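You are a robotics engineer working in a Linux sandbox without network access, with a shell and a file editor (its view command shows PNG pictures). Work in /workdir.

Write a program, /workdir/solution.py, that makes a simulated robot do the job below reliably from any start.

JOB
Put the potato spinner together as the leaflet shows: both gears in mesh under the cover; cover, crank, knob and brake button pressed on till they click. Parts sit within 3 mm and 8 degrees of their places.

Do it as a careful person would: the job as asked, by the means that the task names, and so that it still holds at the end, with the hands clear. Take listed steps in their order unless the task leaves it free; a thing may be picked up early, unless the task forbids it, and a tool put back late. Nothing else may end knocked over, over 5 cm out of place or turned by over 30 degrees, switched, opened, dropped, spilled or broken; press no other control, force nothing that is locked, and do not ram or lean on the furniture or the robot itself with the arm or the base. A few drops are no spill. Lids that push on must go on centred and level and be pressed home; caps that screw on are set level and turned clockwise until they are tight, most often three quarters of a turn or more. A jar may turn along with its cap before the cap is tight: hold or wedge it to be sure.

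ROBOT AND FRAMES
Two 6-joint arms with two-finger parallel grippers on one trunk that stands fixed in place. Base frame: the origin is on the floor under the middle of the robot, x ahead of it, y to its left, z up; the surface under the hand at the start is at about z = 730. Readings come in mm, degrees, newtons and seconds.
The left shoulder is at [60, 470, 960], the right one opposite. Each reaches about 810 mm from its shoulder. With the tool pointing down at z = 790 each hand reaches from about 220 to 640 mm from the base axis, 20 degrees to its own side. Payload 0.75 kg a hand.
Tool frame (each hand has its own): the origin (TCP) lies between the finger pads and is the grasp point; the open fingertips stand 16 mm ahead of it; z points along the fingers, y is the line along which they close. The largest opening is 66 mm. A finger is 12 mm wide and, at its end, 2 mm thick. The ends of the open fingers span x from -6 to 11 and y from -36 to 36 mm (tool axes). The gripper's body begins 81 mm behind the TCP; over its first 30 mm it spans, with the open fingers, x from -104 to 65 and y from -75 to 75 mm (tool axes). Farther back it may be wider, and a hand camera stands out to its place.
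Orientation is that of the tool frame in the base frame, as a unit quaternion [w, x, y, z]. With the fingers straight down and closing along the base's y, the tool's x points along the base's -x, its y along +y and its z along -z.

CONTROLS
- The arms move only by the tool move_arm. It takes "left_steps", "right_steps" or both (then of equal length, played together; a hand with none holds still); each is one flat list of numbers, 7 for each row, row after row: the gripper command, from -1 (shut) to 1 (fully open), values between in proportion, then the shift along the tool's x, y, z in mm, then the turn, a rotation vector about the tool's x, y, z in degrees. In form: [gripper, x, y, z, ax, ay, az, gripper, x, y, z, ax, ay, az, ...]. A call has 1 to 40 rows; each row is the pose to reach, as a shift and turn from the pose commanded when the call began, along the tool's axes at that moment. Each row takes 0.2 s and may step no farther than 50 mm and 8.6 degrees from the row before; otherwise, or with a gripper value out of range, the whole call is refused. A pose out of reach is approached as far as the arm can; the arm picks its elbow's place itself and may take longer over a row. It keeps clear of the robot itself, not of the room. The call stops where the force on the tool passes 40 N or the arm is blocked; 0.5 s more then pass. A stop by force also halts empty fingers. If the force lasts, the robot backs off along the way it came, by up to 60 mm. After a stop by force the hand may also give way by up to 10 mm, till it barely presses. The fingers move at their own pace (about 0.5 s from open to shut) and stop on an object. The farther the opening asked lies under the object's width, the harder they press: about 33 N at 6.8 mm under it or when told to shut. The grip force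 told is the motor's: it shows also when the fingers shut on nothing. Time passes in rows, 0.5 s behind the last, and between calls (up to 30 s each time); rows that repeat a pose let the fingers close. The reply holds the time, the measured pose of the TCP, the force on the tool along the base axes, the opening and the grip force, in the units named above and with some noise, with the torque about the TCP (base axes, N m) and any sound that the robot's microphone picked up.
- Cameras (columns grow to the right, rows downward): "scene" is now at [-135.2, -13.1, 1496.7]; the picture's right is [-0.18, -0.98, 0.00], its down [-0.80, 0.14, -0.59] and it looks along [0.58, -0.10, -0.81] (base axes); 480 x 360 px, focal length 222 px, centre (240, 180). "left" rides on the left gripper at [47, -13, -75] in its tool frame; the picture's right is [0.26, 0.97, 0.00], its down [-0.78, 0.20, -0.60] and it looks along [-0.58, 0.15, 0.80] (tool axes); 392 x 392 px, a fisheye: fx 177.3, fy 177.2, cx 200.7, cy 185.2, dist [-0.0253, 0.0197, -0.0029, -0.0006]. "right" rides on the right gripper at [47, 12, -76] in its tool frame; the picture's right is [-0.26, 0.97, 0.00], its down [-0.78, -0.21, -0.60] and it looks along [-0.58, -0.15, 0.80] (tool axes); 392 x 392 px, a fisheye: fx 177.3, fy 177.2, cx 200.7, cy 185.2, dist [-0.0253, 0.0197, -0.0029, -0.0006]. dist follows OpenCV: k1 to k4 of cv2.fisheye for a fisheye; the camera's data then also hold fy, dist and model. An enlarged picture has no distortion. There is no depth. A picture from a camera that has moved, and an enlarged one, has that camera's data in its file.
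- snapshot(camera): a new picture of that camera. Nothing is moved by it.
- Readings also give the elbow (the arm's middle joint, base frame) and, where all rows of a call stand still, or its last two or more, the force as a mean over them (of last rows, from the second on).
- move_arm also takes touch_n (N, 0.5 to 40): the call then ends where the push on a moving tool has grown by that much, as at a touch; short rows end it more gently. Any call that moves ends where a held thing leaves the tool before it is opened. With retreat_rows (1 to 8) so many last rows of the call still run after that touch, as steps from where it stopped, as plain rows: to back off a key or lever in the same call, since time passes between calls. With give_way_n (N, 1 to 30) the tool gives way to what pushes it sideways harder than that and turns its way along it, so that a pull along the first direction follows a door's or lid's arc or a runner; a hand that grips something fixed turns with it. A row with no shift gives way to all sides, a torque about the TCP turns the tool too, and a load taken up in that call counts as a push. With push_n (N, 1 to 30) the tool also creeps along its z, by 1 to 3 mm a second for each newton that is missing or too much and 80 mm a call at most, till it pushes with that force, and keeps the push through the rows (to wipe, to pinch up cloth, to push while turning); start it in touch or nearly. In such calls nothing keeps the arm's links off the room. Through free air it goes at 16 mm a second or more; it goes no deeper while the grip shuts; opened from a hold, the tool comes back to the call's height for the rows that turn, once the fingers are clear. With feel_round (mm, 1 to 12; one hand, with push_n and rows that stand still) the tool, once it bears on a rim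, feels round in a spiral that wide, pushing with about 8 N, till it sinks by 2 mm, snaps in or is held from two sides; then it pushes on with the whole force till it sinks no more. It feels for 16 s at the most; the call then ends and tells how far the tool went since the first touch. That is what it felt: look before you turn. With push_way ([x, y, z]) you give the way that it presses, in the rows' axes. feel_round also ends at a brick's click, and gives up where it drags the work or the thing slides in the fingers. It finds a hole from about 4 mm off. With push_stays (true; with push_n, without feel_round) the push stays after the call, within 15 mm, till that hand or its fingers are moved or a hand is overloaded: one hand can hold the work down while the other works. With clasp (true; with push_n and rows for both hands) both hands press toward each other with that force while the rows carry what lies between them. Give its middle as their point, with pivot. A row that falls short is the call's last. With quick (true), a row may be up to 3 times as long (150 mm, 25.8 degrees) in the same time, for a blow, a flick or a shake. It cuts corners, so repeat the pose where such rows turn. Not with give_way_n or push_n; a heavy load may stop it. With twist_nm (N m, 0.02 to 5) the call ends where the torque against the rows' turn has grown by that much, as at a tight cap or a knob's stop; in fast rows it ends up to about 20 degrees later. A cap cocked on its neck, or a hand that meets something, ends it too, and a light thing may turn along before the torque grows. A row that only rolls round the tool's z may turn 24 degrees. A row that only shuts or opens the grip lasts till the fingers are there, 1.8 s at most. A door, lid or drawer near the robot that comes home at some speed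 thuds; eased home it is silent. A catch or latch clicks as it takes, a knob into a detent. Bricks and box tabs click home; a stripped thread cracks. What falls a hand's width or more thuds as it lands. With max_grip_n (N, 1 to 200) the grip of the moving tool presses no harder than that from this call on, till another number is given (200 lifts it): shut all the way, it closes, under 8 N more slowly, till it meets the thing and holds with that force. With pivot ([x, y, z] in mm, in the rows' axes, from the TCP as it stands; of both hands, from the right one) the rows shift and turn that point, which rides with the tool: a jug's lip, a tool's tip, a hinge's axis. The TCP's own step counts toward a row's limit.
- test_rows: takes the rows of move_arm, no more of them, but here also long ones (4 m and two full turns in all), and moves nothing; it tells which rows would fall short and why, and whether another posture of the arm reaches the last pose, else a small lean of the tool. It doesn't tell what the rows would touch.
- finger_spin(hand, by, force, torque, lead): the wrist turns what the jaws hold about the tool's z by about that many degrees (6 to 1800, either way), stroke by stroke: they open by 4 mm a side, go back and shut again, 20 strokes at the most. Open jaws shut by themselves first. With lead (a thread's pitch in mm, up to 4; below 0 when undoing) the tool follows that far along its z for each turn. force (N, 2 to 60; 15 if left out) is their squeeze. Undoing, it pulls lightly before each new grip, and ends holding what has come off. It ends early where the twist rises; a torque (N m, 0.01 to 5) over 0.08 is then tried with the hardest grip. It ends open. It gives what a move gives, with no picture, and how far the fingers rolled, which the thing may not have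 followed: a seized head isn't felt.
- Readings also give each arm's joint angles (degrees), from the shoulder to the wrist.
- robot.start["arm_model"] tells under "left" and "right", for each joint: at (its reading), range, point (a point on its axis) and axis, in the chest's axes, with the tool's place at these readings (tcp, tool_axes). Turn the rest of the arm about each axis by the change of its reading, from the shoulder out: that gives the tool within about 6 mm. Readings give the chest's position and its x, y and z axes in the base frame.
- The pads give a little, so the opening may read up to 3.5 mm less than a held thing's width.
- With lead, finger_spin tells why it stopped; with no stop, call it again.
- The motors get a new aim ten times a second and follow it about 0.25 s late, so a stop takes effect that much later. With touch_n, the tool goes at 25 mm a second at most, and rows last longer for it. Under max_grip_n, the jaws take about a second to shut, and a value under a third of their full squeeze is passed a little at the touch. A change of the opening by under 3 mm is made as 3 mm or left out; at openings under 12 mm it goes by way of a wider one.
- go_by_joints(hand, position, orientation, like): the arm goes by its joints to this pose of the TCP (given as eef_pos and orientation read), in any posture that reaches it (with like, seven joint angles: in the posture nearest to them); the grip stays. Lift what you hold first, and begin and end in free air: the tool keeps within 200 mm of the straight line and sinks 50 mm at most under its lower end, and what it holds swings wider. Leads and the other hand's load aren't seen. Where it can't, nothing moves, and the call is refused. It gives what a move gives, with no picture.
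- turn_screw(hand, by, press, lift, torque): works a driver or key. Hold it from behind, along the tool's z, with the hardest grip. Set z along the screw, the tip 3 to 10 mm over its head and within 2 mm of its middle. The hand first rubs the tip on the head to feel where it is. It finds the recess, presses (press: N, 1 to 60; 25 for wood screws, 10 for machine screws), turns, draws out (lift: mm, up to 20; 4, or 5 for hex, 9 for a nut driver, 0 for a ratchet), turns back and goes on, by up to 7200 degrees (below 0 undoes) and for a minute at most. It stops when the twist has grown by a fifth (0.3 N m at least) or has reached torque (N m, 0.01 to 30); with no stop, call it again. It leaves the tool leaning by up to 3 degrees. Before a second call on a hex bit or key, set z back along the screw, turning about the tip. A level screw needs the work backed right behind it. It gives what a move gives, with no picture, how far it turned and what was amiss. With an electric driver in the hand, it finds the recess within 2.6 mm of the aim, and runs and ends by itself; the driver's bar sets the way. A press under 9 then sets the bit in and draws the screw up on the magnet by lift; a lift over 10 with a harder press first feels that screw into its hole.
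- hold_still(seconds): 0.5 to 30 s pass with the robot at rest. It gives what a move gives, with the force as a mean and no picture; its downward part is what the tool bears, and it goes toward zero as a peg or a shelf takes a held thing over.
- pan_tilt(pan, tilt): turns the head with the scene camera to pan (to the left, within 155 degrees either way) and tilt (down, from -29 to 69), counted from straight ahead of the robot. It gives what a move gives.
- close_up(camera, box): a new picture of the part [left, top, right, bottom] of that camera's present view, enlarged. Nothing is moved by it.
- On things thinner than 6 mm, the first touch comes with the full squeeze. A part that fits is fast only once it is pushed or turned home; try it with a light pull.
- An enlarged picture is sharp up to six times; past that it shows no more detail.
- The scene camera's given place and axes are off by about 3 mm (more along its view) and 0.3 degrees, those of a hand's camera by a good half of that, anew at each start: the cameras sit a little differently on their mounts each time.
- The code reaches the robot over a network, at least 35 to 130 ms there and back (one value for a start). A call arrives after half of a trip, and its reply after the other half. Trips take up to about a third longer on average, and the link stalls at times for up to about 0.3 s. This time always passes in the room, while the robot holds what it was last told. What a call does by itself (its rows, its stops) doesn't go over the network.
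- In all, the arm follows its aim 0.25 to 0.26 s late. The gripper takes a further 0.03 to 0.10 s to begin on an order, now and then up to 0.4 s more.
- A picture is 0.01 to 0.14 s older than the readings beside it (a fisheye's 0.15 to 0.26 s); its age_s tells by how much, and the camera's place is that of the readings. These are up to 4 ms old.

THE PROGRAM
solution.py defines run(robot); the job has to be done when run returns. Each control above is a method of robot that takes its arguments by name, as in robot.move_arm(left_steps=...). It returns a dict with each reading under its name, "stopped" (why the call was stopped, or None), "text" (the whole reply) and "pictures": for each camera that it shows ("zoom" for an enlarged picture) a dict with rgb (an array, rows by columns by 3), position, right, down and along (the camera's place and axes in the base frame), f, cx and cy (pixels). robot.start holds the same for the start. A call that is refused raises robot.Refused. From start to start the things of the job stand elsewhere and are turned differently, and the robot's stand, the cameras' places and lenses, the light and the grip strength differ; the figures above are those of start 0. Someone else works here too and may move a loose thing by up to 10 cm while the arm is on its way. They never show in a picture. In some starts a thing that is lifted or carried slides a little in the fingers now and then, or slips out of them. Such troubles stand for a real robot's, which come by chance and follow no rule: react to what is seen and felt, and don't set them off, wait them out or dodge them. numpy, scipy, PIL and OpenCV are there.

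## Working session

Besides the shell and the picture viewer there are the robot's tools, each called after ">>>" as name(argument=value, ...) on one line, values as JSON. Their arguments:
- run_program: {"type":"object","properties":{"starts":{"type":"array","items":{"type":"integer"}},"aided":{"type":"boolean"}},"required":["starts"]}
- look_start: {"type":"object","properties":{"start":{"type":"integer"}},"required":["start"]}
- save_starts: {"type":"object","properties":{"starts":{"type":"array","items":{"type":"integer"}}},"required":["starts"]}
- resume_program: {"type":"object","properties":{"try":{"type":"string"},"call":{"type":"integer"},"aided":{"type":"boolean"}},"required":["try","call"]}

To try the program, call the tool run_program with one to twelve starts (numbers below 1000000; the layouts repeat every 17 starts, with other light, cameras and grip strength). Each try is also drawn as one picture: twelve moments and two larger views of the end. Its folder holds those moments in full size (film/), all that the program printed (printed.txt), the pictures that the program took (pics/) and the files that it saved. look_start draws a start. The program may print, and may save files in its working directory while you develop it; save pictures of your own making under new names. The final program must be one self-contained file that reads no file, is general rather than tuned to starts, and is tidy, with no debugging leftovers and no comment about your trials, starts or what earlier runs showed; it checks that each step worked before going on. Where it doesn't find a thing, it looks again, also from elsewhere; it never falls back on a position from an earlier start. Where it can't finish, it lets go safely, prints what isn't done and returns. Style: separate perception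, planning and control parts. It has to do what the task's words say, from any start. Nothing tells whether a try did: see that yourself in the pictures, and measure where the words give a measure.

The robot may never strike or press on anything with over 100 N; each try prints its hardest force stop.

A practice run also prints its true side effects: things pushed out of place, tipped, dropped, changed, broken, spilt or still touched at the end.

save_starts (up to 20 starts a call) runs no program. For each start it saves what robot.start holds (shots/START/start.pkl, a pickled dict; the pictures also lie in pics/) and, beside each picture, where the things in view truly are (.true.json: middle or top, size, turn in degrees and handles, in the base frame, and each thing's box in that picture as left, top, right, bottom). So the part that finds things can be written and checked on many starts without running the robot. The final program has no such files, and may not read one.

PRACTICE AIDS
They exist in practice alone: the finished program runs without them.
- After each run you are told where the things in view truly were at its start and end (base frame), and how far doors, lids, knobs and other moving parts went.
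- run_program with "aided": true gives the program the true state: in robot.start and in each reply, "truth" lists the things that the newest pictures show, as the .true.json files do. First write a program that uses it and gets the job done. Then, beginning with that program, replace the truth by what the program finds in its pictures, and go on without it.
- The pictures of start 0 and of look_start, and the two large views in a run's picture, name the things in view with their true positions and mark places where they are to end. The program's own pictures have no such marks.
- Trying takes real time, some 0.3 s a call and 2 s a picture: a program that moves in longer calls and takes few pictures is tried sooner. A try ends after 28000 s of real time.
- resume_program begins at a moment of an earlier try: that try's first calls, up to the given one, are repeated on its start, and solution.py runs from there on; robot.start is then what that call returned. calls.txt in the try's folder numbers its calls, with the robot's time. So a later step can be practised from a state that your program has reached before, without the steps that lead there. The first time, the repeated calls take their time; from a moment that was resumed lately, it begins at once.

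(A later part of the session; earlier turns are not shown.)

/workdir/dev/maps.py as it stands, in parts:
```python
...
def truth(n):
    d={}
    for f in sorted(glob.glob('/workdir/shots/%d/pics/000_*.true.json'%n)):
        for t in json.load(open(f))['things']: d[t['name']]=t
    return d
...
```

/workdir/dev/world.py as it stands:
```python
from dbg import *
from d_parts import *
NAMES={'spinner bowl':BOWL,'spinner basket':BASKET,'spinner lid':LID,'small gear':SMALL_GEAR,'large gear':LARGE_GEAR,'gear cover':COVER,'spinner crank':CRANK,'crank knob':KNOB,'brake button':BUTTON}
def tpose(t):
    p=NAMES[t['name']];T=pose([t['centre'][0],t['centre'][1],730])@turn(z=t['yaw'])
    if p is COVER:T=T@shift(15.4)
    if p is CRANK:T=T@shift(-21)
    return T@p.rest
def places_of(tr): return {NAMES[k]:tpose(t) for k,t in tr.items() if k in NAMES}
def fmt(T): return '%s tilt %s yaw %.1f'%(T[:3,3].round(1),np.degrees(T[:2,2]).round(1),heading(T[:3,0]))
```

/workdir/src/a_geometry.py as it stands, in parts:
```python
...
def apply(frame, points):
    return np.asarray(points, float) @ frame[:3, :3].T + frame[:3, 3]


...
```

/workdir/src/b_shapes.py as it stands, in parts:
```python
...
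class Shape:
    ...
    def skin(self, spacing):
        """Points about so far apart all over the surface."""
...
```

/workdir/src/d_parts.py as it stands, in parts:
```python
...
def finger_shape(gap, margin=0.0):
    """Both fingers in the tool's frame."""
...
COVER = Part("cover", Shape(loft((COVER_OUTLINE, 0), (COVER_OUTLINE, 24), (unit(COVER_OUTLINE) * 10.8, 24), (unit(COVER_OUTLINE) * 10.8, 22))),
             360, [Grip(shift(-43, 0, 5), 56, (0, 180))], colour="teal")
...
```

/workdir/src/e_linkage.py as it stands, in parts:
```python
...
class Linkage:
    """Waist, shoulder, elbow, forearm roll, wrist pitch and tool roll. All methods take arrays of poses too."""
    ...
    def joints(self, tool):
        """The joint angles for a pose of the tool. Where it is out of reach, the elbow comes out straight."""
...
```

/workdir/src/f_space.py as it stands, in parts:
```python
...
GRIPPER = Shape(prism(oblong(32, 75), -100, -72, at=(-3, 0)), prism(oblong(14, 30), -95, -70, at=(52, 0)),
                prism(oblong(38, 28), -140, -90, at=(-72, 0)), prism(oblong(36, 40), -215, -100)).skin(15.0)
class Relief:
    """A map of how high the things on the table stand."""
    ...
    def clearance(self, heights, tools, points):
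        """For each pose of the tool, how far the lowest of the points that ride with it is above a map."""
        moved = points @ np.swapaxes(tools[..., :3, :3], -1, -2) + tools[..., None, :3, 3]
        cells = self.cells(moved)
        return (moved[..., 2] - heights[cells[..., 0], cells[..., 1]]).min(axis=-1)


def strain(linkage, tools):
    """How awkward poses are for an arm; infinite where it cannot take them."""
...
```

```bash
cd /workdir; cat > dev/t20.py <<'EOF'
from world import *
from i_plan import *
from maps import truth
for n in (1,3):
    st=pickle.load(open('/workdir/shots/%d/start.pkl'%n,'rb'));L={s:Linkage(st,s) for s in('left','right')}
    pl=places_of(truth(n));cleared=np.concatenate([apply(T,p.skin) for p,T in pl.items()])
    p=COVER;rel=Relief({q:T for q,T in pl.items() if q is not p},cleared);print(n,fmt(pl[p]))
    for g,h in p.ways:
        T=pl[p]@h;f=finger_shape(g.opening).skin(7.)
        print(fmt(T),L['left'].joints(T).round(0),strain(L['left'],T).round(1),'%.0f %.0f'%(rel.clearance(rel.near,T,f),rel.clearance(rel.wide,T,GRIPPER)))
EOF
cd dev; python t20.py; python maps.py
```

```text
1 [245.4 414.7 730. ] tilt [0. 0.] yaw -96.0
[249.  449.3 750.1] tilt [ 3.8 36.6] yaw 84.0 [-40.  27. 145.  49.  45.   9.] 0.0 -66 -52
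[249.2 450.7 751.1] tilt [ 3.  28.5] yaw 84.0 [-34.  21. 149.  49.  36.  15.] 0.1 -31 -39
[249.3 452.3 751.6] tilt [ 2.  19.5] yaw 84.0 [-25.  16. 152.  46.  26.  26.] 0.9 5 -28
[249.5 454.1 751.5] tilt [1.  9.9] yaw 84.0 [-15.  12. 154.  34.  18.  48.] inf 5 -19
[249.7 456.  751. ] tilt [-0. -0.] yaw 84.0 [ -4.  11. 155.  -0.  14.  92.] inf 5 -12
[249.9 457.9 752.1] tilt [-1.  -9.9] yaw 84.0 [  7.  12. 154. -32.  19. 133.] inf 5 -17
[250.1 459.8 752.6] tilt [ -2.  -19.5] yaw 84.0 [ 16.  16. 151. -43.  28. 153.] 1.3 5 -25
[250.3 461.6 752.6] tilt [ -3.  -28.5] yaw 84.0 [ 24.  21. 148. -46.  37. 164.] 1.7 5 -35
[250.5 463.3 752.1] tilt [ -3.8 -36.6] yaw 84.0 [ 31.  27. 144. -46.  46. 170.] inf 5 -46
[250.7 465.6 750.1] tilt [ -3.8 -36.6] yaw -96.0 [ 31.  27. 144. -45.  46. -10.] 0.0 5 -52
[250.6 464.2 751.1] tilt [ -3.  -28.5] yaw -96.0 [ 25.  21. 148. -46.  37. -16.] 0.0 5 -39
[250.4 462.6 751.6] tilt [ -2.  -19.5] yaw -96.0 [ 17.  16. 151. -43.  28. -26.] 0.8 5 -28
[250.2 460.8 751.5] tilt [-1.  -9.9] yaw -96.0 [  7.  13. 154. -32.  19. -46.] inf 5 -19
[250.  458.9 751. ] tilt [0. 0.] yaw -96.0 [ -3.  11. 155.   0.  14. -87.] inf 5 -12
[249.8 457.  752.1] tilt [1.  9.9] yaw -96.0 [ -14.   12.  154.   34.   18. -131.] inf 5 -17
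[249.6 455.1 752.6] tilt [ 2.  19.5] yaw -96.0 [ -24.   15.  152.   47.   26. -153.] 1.5 5 -25
[249.4 453.3 752.6] tilt [ 3.  28.5] yaw -96.0 [ -33.   20.  149.   50.   36. -164.] 1.8 -29 -35
[249.3 451.6 752.1] tilt [ 3.8 36.6] yaw -96.0 [ -40.   26.  146.   49.   45. -171.] inf -48 -46
3 [232.1 282.4 730. ] tilt [0. 0.] yaw 86.0
[229.6 247.7 750.1] tilt [ -2.6 -36.7] yaw -94.0 [ -28.   26.  151. -110.   39.   -4.] 0.4 -83 -52
[229.5 246.2 751.1] tilt [ -2.  -28.6] yaw -94.0 [ -35.   21.  149. -103.   26.  -20.] 1.2 -78 -39
[229.4 244.6 751.6] tilt [ -1.4 -19.5] yaw -94.0 [-42.  18. 146. -76.  16. -54.] inf -74 -28
[229.3 242.8 751.5] tilt [-0.7 -9.9] yaw -94.0 [ -48.   18.  141.  -27.   16. -109.] inf -73 -19
[229.2 241.  751. ] tilt [0. 0.] yaw -94.0 [ -54.   20.  135.    0.   25. -140.] 1.1 -73 -14
[229.  239.  752.1] tilt [0.7 9.9] yaw -94.0 [ -58.   23.  129.   10.   37. -152.] 0.5 -72 -25
[228.9 237.1 752.6] tilt [ 1.4 19.5] yaw -94.0 [ -61.   27.  122.   14.   48. -159.] 1.0 -75 -39
[228.8 235.3 752.6] tilt [ 2.  28.6] yaw -94.0 [ -64.   33.  115.   17.   60. -162.] 1.5 -78 -55
[228.7 233.6 752.1] tilt [ 2.6 36.7] yaw -94.0 [ -66.   39.  108.   18.   71. -164.] 1.8 -82 -72
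[228.5 231.3 750.1] tilt [ 2.6 36.7] yaw 86.0 [-67.  39. 108.  18.  71.  15.] 0.0 -85 -87
[228.6 232.7 751.1] tilt [ 2.  28.6] yaw 86.0 [-64.  33. 115.  17.  60.  18.] 0.0 -80 -61
[228.7 234.3 751.6] tilt [ 1.4 19.5] yaw 86.0 [-62.  28. 122.  14.  49.  21.] 0.0 -76 -36
[228.8 236.1 751.5] tilt [0.7 9.9] yaw 86.0 [-58.  23. 128.  10.  37.  28.] 0.0 -75 -19
[229. 238. 751.] tilt [-0. -0.] yaw 86.0 [-54.  20. 135.  -0.  25.  40.] 1.1 -75 -12
[229.1 239.9 752.1] tilt [-0.7 -9.9] yaw 86.0 [-49.  18. 140. -26.  16.  70.] inf -73 -17
[229.2 241.8 752.6] tilt [ -1.4 -19.5] yaw 86.0 [-43.  18. 145. -75.  16. 124.] inf -73 -25
[229.4 243.7 752.6] tilt [ -2.  -28.6] yaw 86.0 [ -36.   20.  149. -103.   26.  158.] 2.2 -77 -35
[229.5 245.4 752.1] tilt [ -2.6 -36.7] yaw 86.0 [ -28.   26.  151. -110.   39.  175.] inf -81 -46
0 bowl(490,43,-91) bask(523,249,83) lid(472,-266,-7) small(261,-9,25) large(300,86,-168) cove(292,229,146) cran(327,-10,74) knob(297,-224,121) butt(309,-133,-158) gerb(335,-512,106)
1 bowl(471,127,-173) bask(466,387,-101) lid(415,-139,107) small(221,50,173) large(269,260,61) cove(247,430,-96) cran(254,-166,90) knob(282,84,-81) butt(236,-77,115) gerb(390,-422,-74) rest(390,-392,-90) leaf(691,171,-91)
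2 bowl(487,12,0) bask(461,254,-123) lid(505,-208,-89) small(247,311,-74) large(286,47,-72) cove(273,198,-80) cran(350,-137,-7) knob(271,-62,61) butt(311,-398,68) gerb(280,-572,-74) rest(390,-542,-90) leaf(720,21,-88)
3 bowl(452,112,102) bask(487,378,125) lid(462,-144,-96) small(247,-98,-44) large(273,96,93) cove(231,267,86) cran(310,-76,109) knob(321,-231,-9) butt(305,246,177) gerb(445,-412,106) leaf(715,68,-91) rest(390,-442,-90)
4 bowl(449,-75,-64) bask(463,185,-162) lid(435,-322,178) small(273,-161,72) large(269,7,-157) cove(271,213,167) cran(287,-270,127) knob(243,-68,174) butt(270,-347,46) gerb(500,-622,-74) rest(390,-592,-90) leaf(705,-9,-91)
5 bowl(596,103,-89) bask(615,367,-10) lid(654,-156,-90) small(414,-150,76) large(406,105,157) cove(454,336,100) cran(490,-65,-153) knob(510,-258,-93) butt(497,-162,-177) gerb(430,-472,-74) rest(540,-442,-90)
6 bowl(489,73,-88) bask(503,301,-119) lid(490,-191,1) small(346,8,3) large(340,145,82) cove(312,270,-73) cran(339,-58,152) knob(342,-184,-58) butt(310,-270,133) gerb(550,-472,-74) rest(440,-442,-90) leaf(775,50,-84)
7 bowl(578,76,-86) bask(573,362,-93) lid(540,-177,-168) small(569,219,133) large(422,133,-178) cove(374,268,130) cran(334,-143,-52) knob(348,55,-95) butt(304,166,21) gerb(545,-412,106)
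8 bowl(505,115,-104) bask(520,369,6) lid(596,-163,-88) small(273,110,-77) large(304,196,-96) cove(324,307,87) cran(412,-183,-66) knob(428,-37,-75) butt(298,29,136) gerb(385,-412,106)
9 bowl(507,53,-19) bask(542,287,-88) lid(531,-196,-91) small(314,-341,-12) large(313,159,-49) cove(320,302,-151) cran(341,-154,-105) knob(348,42,100) butt(362,-277,-96) gerb(495,-462,106) rest(440,-492,-90)
10 bowl(586,109,85) bask(566,357,178) lid(540,-123,93) small(342,-143,-140) large(421,238,-109) cove(373,374,136) cran(438,92,-71) knob(379,87,53) butt(381,19,7) gerb(435,-412,106)
11 bowl(473,72,-92) bask(515,314,-133) lid(473,-140,-92) small(321,-181,8) large(313,115,143) cove(305,332,-44) cran(298,-53,154) knob(328,-241,8) butt(544,-337,-100) gerb(495,-462,106) rest(440,-492,-90)
12 bowl(494,43,-16) bask(541,292,-173) lid(547,-232,-11) small(250,91,13) large(273,229,-75) cove(280,346,-150) cran(316,-205,37) knob(316,7,-144) butt(306,114,27) gerb(495,-462,106)
13 bowl(572,-8,-83) bask(555,221,-102) lid(577,-226,93) small(420,16,101) large(378,100,-89) cove(367,256,18) cran(382,-116,78) knob(379,-286,174) butt(395,-357,-48) gerb(545,-512,106)
14 bowl(558,82,-128) bask(591,338,-161) lid(593,-210,-100) small(443,-162,-163) large(352,92,41) cove(382,290,169) cran(425,-290,-5) knob(410,-79,179) butt(328,-65,-50) gerb(545,-462,106)
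15 bowl(495,50,110) bask(520,350,-180) lid(536,-234,13) small(314,-64,12) large(304,132,-92) cove(341,298,163) cran(306,30,141) knob(279,-195,-142) butt(377,-140,-9) gerb(495,-462,106) rest(440,-492,-90)
16 bowl(541,146,165) bask(571,362,-88) lid(552,-106,-76) small(377,-76,10) large(366,232,-93) cove(405,395,78) cran(341,-5,23) knob(343,-180,74) butt(384,118,-162) gerb(545,-362,106)
```

View /workdir/pics/a.png

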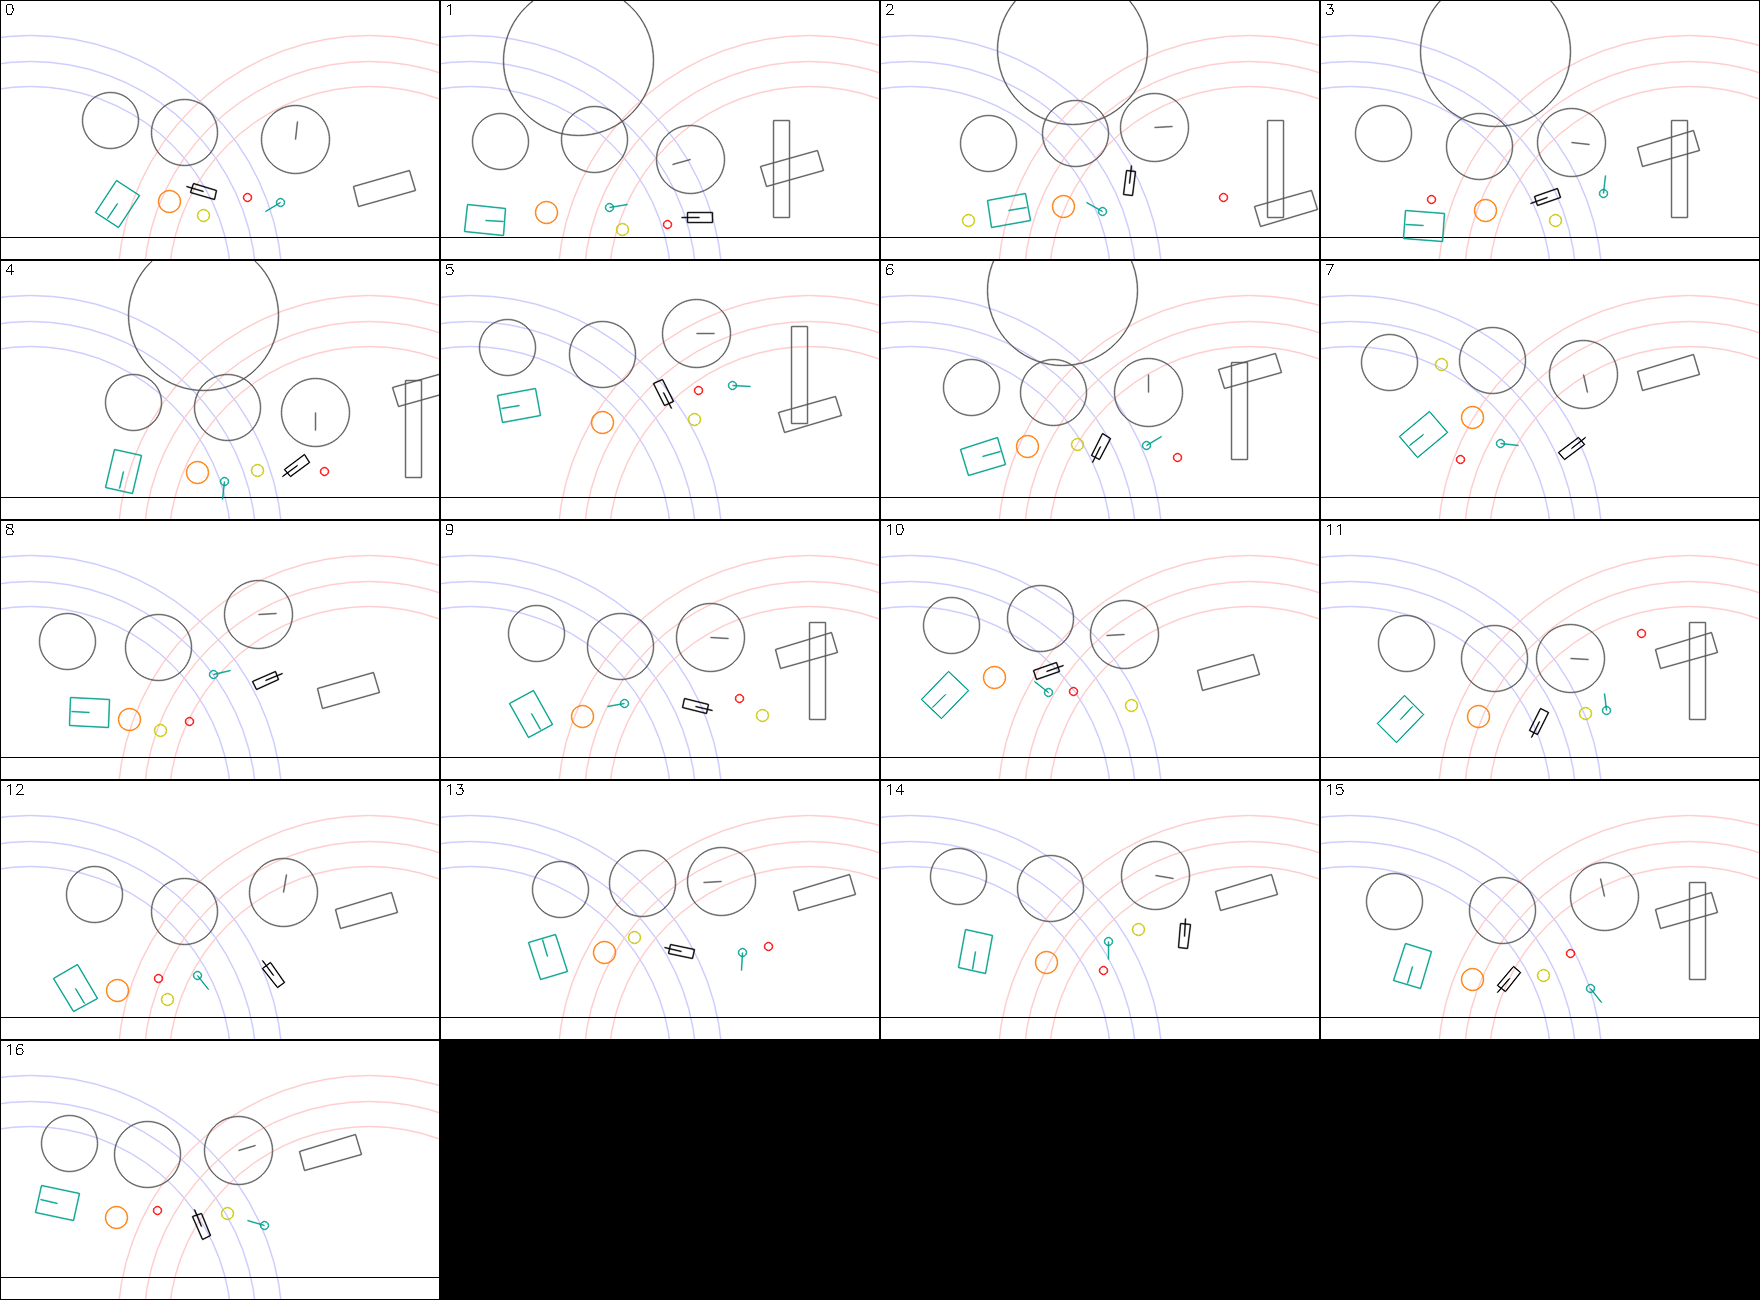

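```bash
cd /workdir; ls runs | head -60 | tr '\n' ' '; echo; ls runs/014*; head -40 runs/014*/out.txt | cut -c1-200; cat runs/014*/printed.txt | head; python - <<'EOF'
import json
d=json.load(open('/workdir/shots/0/pics/000_scene.true.json'));print(d.keys());print([t for t in d['things'] if 'bowl' in t['name'] or 'lid' in t['name']])
EOF
```

```text
002_start1 003_start1 004_start1 005_start0 006_start0 006_start13 006_start6 007_start0 008_start0 009_start0 010_start0 011_start0 012_start0 013_start0 014_start0 015_start0 016_start0 017_start0 018_start0 019_start0 020_start0 021_start0 022_start0 023_start0 024_start0 025_start0 026_start0 028_start18 028_start20 028_start21 028_start22 028_start24 028_start26 028_start27 028_start28 028_start30 028_start31 028_start34 028_start52 
calls.txt
ck88.pkl
film
film.png
log.pkl
out.txt
pics
printed.txt
solution.py
v001.jpg
v002.jpg
v003.jpg
v004.jpg
v005.jpg
v006.jpg
left 0.09183673469387926 [485.9 133.7 817.9] tilt [ 0.5 -6. ] yaw -175.5
    43 l [464.  322.7 976.5] F [-7.  3. -1.] gap 65.9 lag [-0.3  0.2 -0.6  0.6 -0.1  0.2]
    44 l [486.1 137.1 881. ] F [-9.  6.  1.] gap 65.9 lag [-0.4 -0.   0.2  0.1 -0.5  0.1]
45 l sight bowl v1 score 0.56 n 440 [493.   44.5 730.1] tilt [-0.3  0.1] yaw -73.5 d [ 1.5  0.9  0.1 -0.1 -0.3 12. ]
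      -> [492.5  44.2 730.2] tilt [-0.2  0.1] yaw -73.8 err [ 1.5  0.6 -0.9 -2.5  1.3 -0.1  0.1  0.1 -1.3  0.   0.1 -0. ]
    46 l [475.6 132.1 869.9] F [10. -7. -1.] gap 25.2 lag [-0.2 -1.8  1.2  0.2 -0.6 -0.3]
    47 l [469.9 131.8 870.3] F [10. -7. -2.] gap 25.2 lag [-0.1 -1.6  0.9  0.1 -0.5 -0.2]
    48 l [470.1 131.2 863.6] F [ 6. -5.  0.] gap 25.2 lag [-0.3 -1.1  1.1  0.1 -0.7 -0.6]
    49 l [468.3 130.3 857.8] F [ 3. -3.  1.] gap 25.2 lag [-0.1 -0.5  0.8  0.1 -0.4 -0.3]
    50 l [468.3 130.9 853.7] F [-3.  3.  1.] gap 25.2 lag [ 0.2 -0.   0.4  0.1 -0.1  0. ]
    51 l [467.3 131.1 848.2] F [-5.  3.  1.] gap 25.2 lag [ 0.3  0.   0.3  0.2 -0.2  0.2]
    52 l [466.9 131.5 844.8] F [-5.  3.  2.] gap 25.2 lag [ 0.2  0.   0.3  0.3 -0.5 -0.1]
    53 l [467.6 132.  842. ] F [-4.  4.  1.] gap 25.2 lag [ 0.2 -0.1  0.4  0.3 -0.7 -0.2]
    54 l [469.6 132.  841. ] F [-3.  4.  2.] gap 25.2 lag [ 0.2 -0.   0.5 -0.  -0.6 -0.2]
    55 l [470.3 130.6 841.1] F [ 0. -0.  2.] gap 25.2 lag [ 0.1 -0.1  0.6  0.1 -0.2 -0.3]
    56 l [469.1 131.2 840.3] F [-0. -0.  2.] gap 25.2 lag [-0.2 -0.2  0.6  0.1 -0.1 -0.3]
57 l sight bowl v2 score 0.66 n 377 [493.   43.6 729.3] tilt [-0.2  0.2] yaw -73.8 d [ 0.5 -0.6 -0.9 -0.  -0.  -0. ]
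      -> [493.   43.9 729.4] tilt [-0.2  0.1] yaw -73.6 err [ 1.5  0.5 -0.8 -2.5  1.3 -0.3  0.   0.1 -1.3 -0.   0.1 -0. ]
    58 l [467.6 132.  832.3] F [-3.  3.  2.] gap 25.2 lag [-0.2  0.   0.5  0.2 -0.5 -0.3]
    59 l [467.8 131.8 825.9] F [-3.  4.  2.] gap 25.2 lag [-0.2 -0.1  0.8  0.1 -1.  -0.1]
    60 l [470.5 129.8 824.4] F [-1.  0.  3.] gap 25.2 lag [-0.2 -0.1  1.1  0.2 -0.8 -0.1]
    61 l [469.3 130.2 823.3] F [ 2. -2.  3.] gap 25.2 lag [-0.2 -0.1  0.8  0.2 -0.2 -0.1]
    62 l [469.  131.5 821. ] F [-2.  3.  2.] gap 25.2 lag [ 0.1 -0.1  0.8  0.2 -0.4 -0.2]
    63 l [468.6 131.9 818.9] F [-2.  2.  2.] gap 25.2 lag [-0.2 -0.1  1.   0.  -0.7 -0.1]
    64 l [468.2 131.1 817.4] F [-2.  1.  2.] gap 25.2 lag [-0.1 -0.2  1.1 -0.1 -0.9  0.1]
down [ 0.45  0.04 -0.41 -0.24 -0.12 -0.04] [-1.6  1.1  2. ]
    65 l [469.6 129.  817.5] F [ 1. -0.  2.] gap 2.9 lag [-0.1 -0.2  1.1  0.3 -0.3  0.3]
gap 2.9
    66 l [463.1 135.  822.8] F [ 5. -3. -6.] gap 2.9 lag [-0.1 -1.8  0.2 -0.  -0.2  0.2]
67 l held bowl v3 score 0.67 n 363 [478.3  50.1 733.2] tilt [ 0.8 -1.9] yaw -73.9 d [-4.9 -2.5  1.8  0.3 -0.9 -0. ]
v4
   truth spinner bowl [476.0, 48.0, 780.0] yaw -96.0 tilt 2 [728.0, 831.0]
    70 l [380.7 -14.3 875.1] F [-5. 12. -3.] gap 2.9 lag [-0.2 -0.4  1.3 -0.2 -1.2 -0.2]
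    71 l [381.8 -17.6 857.9] F [ 1. -1. -0.] gap 2.9 lag [-0.3 -0.1  1.5 -0.2 -0.9 -0.2]
72 l held bowl v5 score 0.66 n 358 [469.5  -4.6 769.8] tilt [-0.   1.9] yaw 14.8 d [-1.9  0.3 -2.7 -0.7  0.9 -0. ]
    73 l [376.4 -16.4 837.7] F [-4.  7. -1.] gap 2.9 lag [-0.  -0.1  0.5 -0.2 -0.7 -0.3]
    74 l [376.6 -16.9 829.2] F [-2.  5. -1.] gap 2.9 lag [-0.   0.2  0.2 -0.  -0.4 -0.3]
    75 l [375.4 -14.6 819.6] F [-7. 12. -3.] gap 2.9 lag [ 0.  -0.4  0.8  0.1 -1.4 -0.2]
    76 l [377.6 -16.7 817.4] F [ 3. -6. -3.] gap 2.9 lag [ 0.  -0.6  0.7 -0.1 -0.7 -0.2]
    77 l [377.5 -16.8 817.3] F [ 0. -1. -2.] gap 2.9 lag [ 0.2 -0.5  0.9 -0.1 -1.  -0.2]
dict_keys(['time_s', 'things'])
[{'name': 'spinner bowl', 'centre': [490.0, 43.0, 777.0], 'size': [184.0, 184.0, 94.0], 'yaw': -91.0, 'tilt': 0, 'foot_top_z': [730.0, 824.0], 'box': [174, 140, 220, 185]}, {'name': 'spinner lid', 'centre': [472.0, -266.0, 749.0], 'size': [190.0, 190.0, 38.0], 'yaw': -7.0, 'tilt': 0, 'foot_top_z': [730.0, 768.0], 'box': [249, 147, 292, 180]}]
```

View /workdir/start0/pics/000_scene.png

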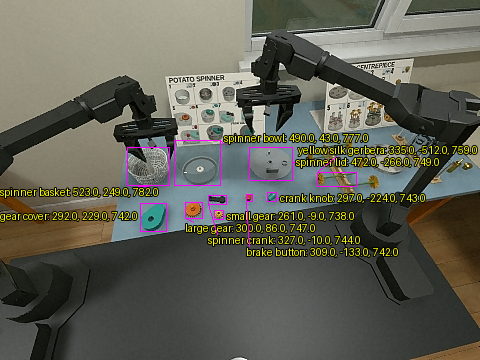

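```bash
cd /workdir; cat runs/013*/solution.py; grep -v '^ *[0-9]* [lr] \[' runs/013*/out.txt | cut -c1-170 | head -40; cat runs/015*/solution.py; cat runs/018*/solution.py
```

```text
import sys; sys.path.insert(0,'/workdir/dev')
from rec import *
from j_hand import *
from world import *
def run(robot):
    R=Rec(robot);B=Bench();tr=places_of(R.truth);rng=np.random.default_rng(1)
    for p,T in tr.items():
        B.note(p,shift(3,-2)@T,5.0);P(p.name,fmt(T))
    B.cleared=np.concatenate([apply(T,p.skin) for p,T in tr.items()])
    H={s:Hand(R,s,B) for s in('left','right')}
    for h in H.values():h.park()
    for s,tour in(('right',[(LID,0,10),(LID,70,0),(LID,-70,0),(CRANK,0,30),(KNOB,0,0),(BOWL,0,30)]),('left',[(LARGE_GEAR,0,0),(LARGE_GEAR,70,10),(COVER,-70,0),(COVER,0,35),(BASKET,0,10),(BOWL,0,20),(SMALL_GEAR,0,10)])):
        h=H[s]
        for p,roll,tilt in tour:
            h.travel(vantage(h.arm.linkage,B.relief(),apply(B.places[p],p.shape.middle),70+p.shape.radius*.6,roll,tilt))
            h.sight(p,10,6)
        h.park()
    dev.checkpoint((B,H),R)
    R.save()
bowl [490.  43. 730.] tilt [0. 0.] yaw -91.0
basket [523. 249. 730.] tilt [0. 0.] yaw 83.0
lid [ 472. -266.  743.] tilt [0. 0.] yaw -7.0
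small gear [261.  -9. 730.] tilt [0. 0.] yaw 25.0
large gear [300.  86. 730.] tilt [0. 0.] yaw -168.0
cover [279.2 237.6 730. ] tilt [0. 0.] yaw 146.0
crank [321.2 -30.2 730. ] tilt [0. 0.] yaw 74.0
knob [ 288.3 -209.5  740.9] tilt [ 29.3 -48.8] yaw 121.0
brake button [ 309. -133.  730.] tilt [0. 0.] yaw -158.0
8 r sight lid v1 score 0.80 n 175 [ 475.2 -271.1  739.3] tilt [-2.   2.5] yaw -2.9 d [ 0.2 -3.1 -3.7 -2.5 -1.9  4. ]
      -> [ 472.3 -267.4  742.9] tilt [-0.4  0.3] yaw -6.2 err [-1.2 -0.2 -0.4  2.9  1.   0.7 -0.2 -0.1 -0.2 -0.   0.   0. ]
10 r sight lid v2 score 0.79 n 253 [ 470.3 -269.2  743.8] tilt [-0.1  0.8] yaw -6.2 d [-2.  -1.8  0.9 -0.5  0.3  0. ]
      -> [ 471.8 -267.3  743.2] tilt [-0.1  0.2] yaw -6.6 err [-1.5 -0.2 -0.3  3.3  0.6  0.6  0.6  0.9 -0.4 -0.1  0.1 -0. ]
13 r sight lid v3 score 0.80 n 254 [ 472.3 -266.9  743.3] tilt [-0.1 -0.4] yaw -6.8 d [ 0.5  0.4  0.   0.6  0.  -0.3]
      -> [ 472.1 -267.2  743.2] tilt [-0.1 -0.2] yaw -6.7 err [-1.4 -0.1 -0.4  3.2  0.7  0.6  0.6  0.9 -0.4 -0.1  0.1 -0. ]
15 r sight crank v4 score 0.71 n 337 [325.9 -32.4 730.1] tilt [-0.   0.4] yaw 74.0 d [ 1.7 -0.2  0.1 -0.4 -0.  -0. ]
      -> [325.2 -31.9 730.1] tilt [0.1 0.2] yaw 73.7 err [-1.4 -0.2 -0.3  3.2  0.6  1.   0.7  0.9 -0.4 -0.1  0.1 -0. ]
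17 r sight knob v5 score 0.81 n 221 [ 289.2 -210.   742.2] tilt [ 29. -49.] yaw 122.3 d [-2.1  1.5  1.3 -0.  -0.2 -0.4]
      -> [ 289.6 -210.3  741.8] tilt [ 28.9 -49.1] yaw 122.4 err [-1.5 -0.2 -0.2  3.2  0.5  1.   0.6  0.8  0.2 -0.1  0.1 -0. ]
19 r sight bowl v6 score 0.72 n 253 [493.   40.3 731.9] tilt [0.6 1.1] yaw -85.0 d [-0.  -0.7  1.9 -1.   0.7  6. ]
      -> [493.2  41.1 731.7] tilt [0.6 0.8] yaw -85.3 err [-1.4 -0.1 -0.2  3.2  0.3  1.4  1.1  0.8 -0.4 -0.1  0.   0. ]
26 l sight large gear v7 score 0.76 n 727 [302.4  80.4 728.1] tilt [-2.5 -0. ] yaw -170.4 d [-0.6 -3.6 -1.9  0.1 -2.5 -2.4]
      -> [299.9  85.  730. ] tilt [-0.1  0. ] yaw -167.7 err [ 1.5 -0.  -0.2 -2.3  1.4 -0.  -0.2  0.2 -0.2  0.   0.  -0. ]
28 l sight large gear v8 score 0.78 n 772 [299.9  85.2 730.1] tilt [-0.1  0.2] yaw -167.7 d [-0.   0.2  0.1 -0.2 -0.   0. ]
      -> [299.7  85.4 730. ] tilt [-0.   0.1] yaw -167.5 err [ 1.4  0.  -0.2 -2.3  1.5 -0.3 -0.1  0.4 -0.1  0.   0.  -0. ]
31 l sight cover v9 score 0.79 n 281 [278.3 237.7 728.7] tilt [-0. -1.] yaw 146.8 d [-3.9  2.1 -1.3  1.  -0.   0.8]
      -> [280.5 235.6 729.2] tilt [-0.  -0.6] yaw 147.5 err [ 1.6  0.2 -0.6 -2.4  1.4 -0.8 -0.4  0.5 -0.6  0.1  0.1 -0. ]
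33 l sight cover v10 score 0.76 n 304 [281.  234.3 730. ] tilt [ 0.7 -0. ] yaw 147.4 d [ 0.5 -1.3  0.8 -0.6  0.7 -0. ]
      -> [280.8 234.4 730. ] tilt [0.5 0. ] yaw 147.2 err [ 1.6  0.2 -0.5 -2.3  1.3 -0.6  0.1  0.3 -0.6  0.1  0.1 -0. ]
35 l sight basket v11 score 0.74 n 856 [523.5 252.9 732.7] tilt [-0.2 -0.1] yaw 84.0 d [-2.5  5.9  2.7  0.1 -0.2  1. ]
      -> [523.  251.1 731.9] tilt [-0.1 -0.1] yaw 83.9 err [ 1.4  0.4 -0.6 -2.4  1.2 -0.6  0.1  0.4 -1.2  0.1  0.1 -0. ]
37 l sight bowl v12 score 0.71 n 271 [491.7  43.9 731.4] tilt [0.  0.1] yaw -85.3 d [-1.6  2.8 -0.3  0.7 -0.5  0. ]
      -> [491.4  43.6 730.9] tilt [0. 0.] yaw -85.5 err [ 1.4  0.5 -0.8 -2.4  1.3 -0.4  0.1  0.3 -1.5  0.1  0.1 -0. ]
39 l sight small gear v13 score 0.77 n 639 [260.5 -11.9 730.3] tilt [ 0.1 -0.2] yaw 25.7 d [-3.5 -0.9  0.3  0.2  0.1  0.7]
      -> [261.3 -11.8 730.2] tilt [ 0.1 -0.2] yaw 25.8 err [ 1.4  0.6 -0.8 -2.4  1.2 -0.4  0.2  0.3 -1.5  0.1  0.1 -0. ]
== checkpoint 42 
import sys; sys.path.insert(0,'/workdir/dev')
from rec import *
from j_hand import *
from world import *
def run(robot):
    R=Rec(robot);B,H=dev.restore(R,'014',88);L={s:h.arm.linkage for s,h in H.items()};dev.verbose=True
    B.note(BOWL,settled(B.places[BOWL],shift(z=730)))
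    try:
        hd=easiest_heading(L,B.places);P('heading',hd);S=seats(B.places,shift(*B.places[BOWL][:3,3])@turn(z=hd))
        p=BASKET
        m=next_move(L,B.relief(p),p,B.places[p],[S[p]],[]);P(m.side,m.cost,fmt(m.source@m.hold),fmt(m.goal@m.hold))
        h=H[m.side];o=H['right'];h.pick(p,m.source,m.hold)
        dev.underside(h,o)
        h.travel(h.goal(m.goal,130));h.sight_load();h.sight(BOWL)
        goal=lambda:pose(B.places[BOWL][:3,3]*[1,1,0]+[0,0,739],m.goal[:3,:3])
        h.arm.lower(h.goal(goal(),100),1.5);h.sight(BOWL);h.sight_load()
        dev.checkpoint((B,H,m),R)
        h.arm.lower(h.goal(goal(),15));h.sight_load();P(dev.scene(R,[h.carried[:3,3]+[0,0,45]],120))
        h.arm.lower(h.goal(goal(),-8),resistance=7);P(fmt(h.carried));h.sight_load()
        h.let_go();B.built.append(p);h.sight(p);h.park()
        P(dev.scene(R,[B.places[BOWL][:3,3]+[0,0,45]],120));dev.truth(R,'spinner bowl','spinner basket')
        dev.checkpoint((B,H),R)
    finally: R.save()
import sys; sys.path.insert(0,'/workdir/dev')
from ex import *
def run(robot):
    R=Rec(robot);B,H=dev.restore(R,'015',167)
    for h in H.values():h.arm.tip=shift(*FINGERTIP);h.arm.read(R.start)
    B.places[BASKET]=BASKET.twin(B.places[BASKET],turn(z=130));B.places[BOWL]=levelled(B.places[BASKET])@shift(z=-11)
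    B.note(BASKET,settled(B.places[BASKET],shift(z=741)))
    try:
        for step in LEAFLET[1:4]:
            h,m=take(R,B,H,step,preview=step.part is LID)
            approach(R,B,h,m,step,look=step.part is not LID)
            dev.checkpoint((B,H,m),R)
            down(R,B,h,m,step);finish(R,B,h,m,step)
            B.note(LID,settled(B.places[LID],shift(z=826.1))) if step.part is LID else 0
            dev.checkpoint((B,H),R)
    finally: R.save()
```

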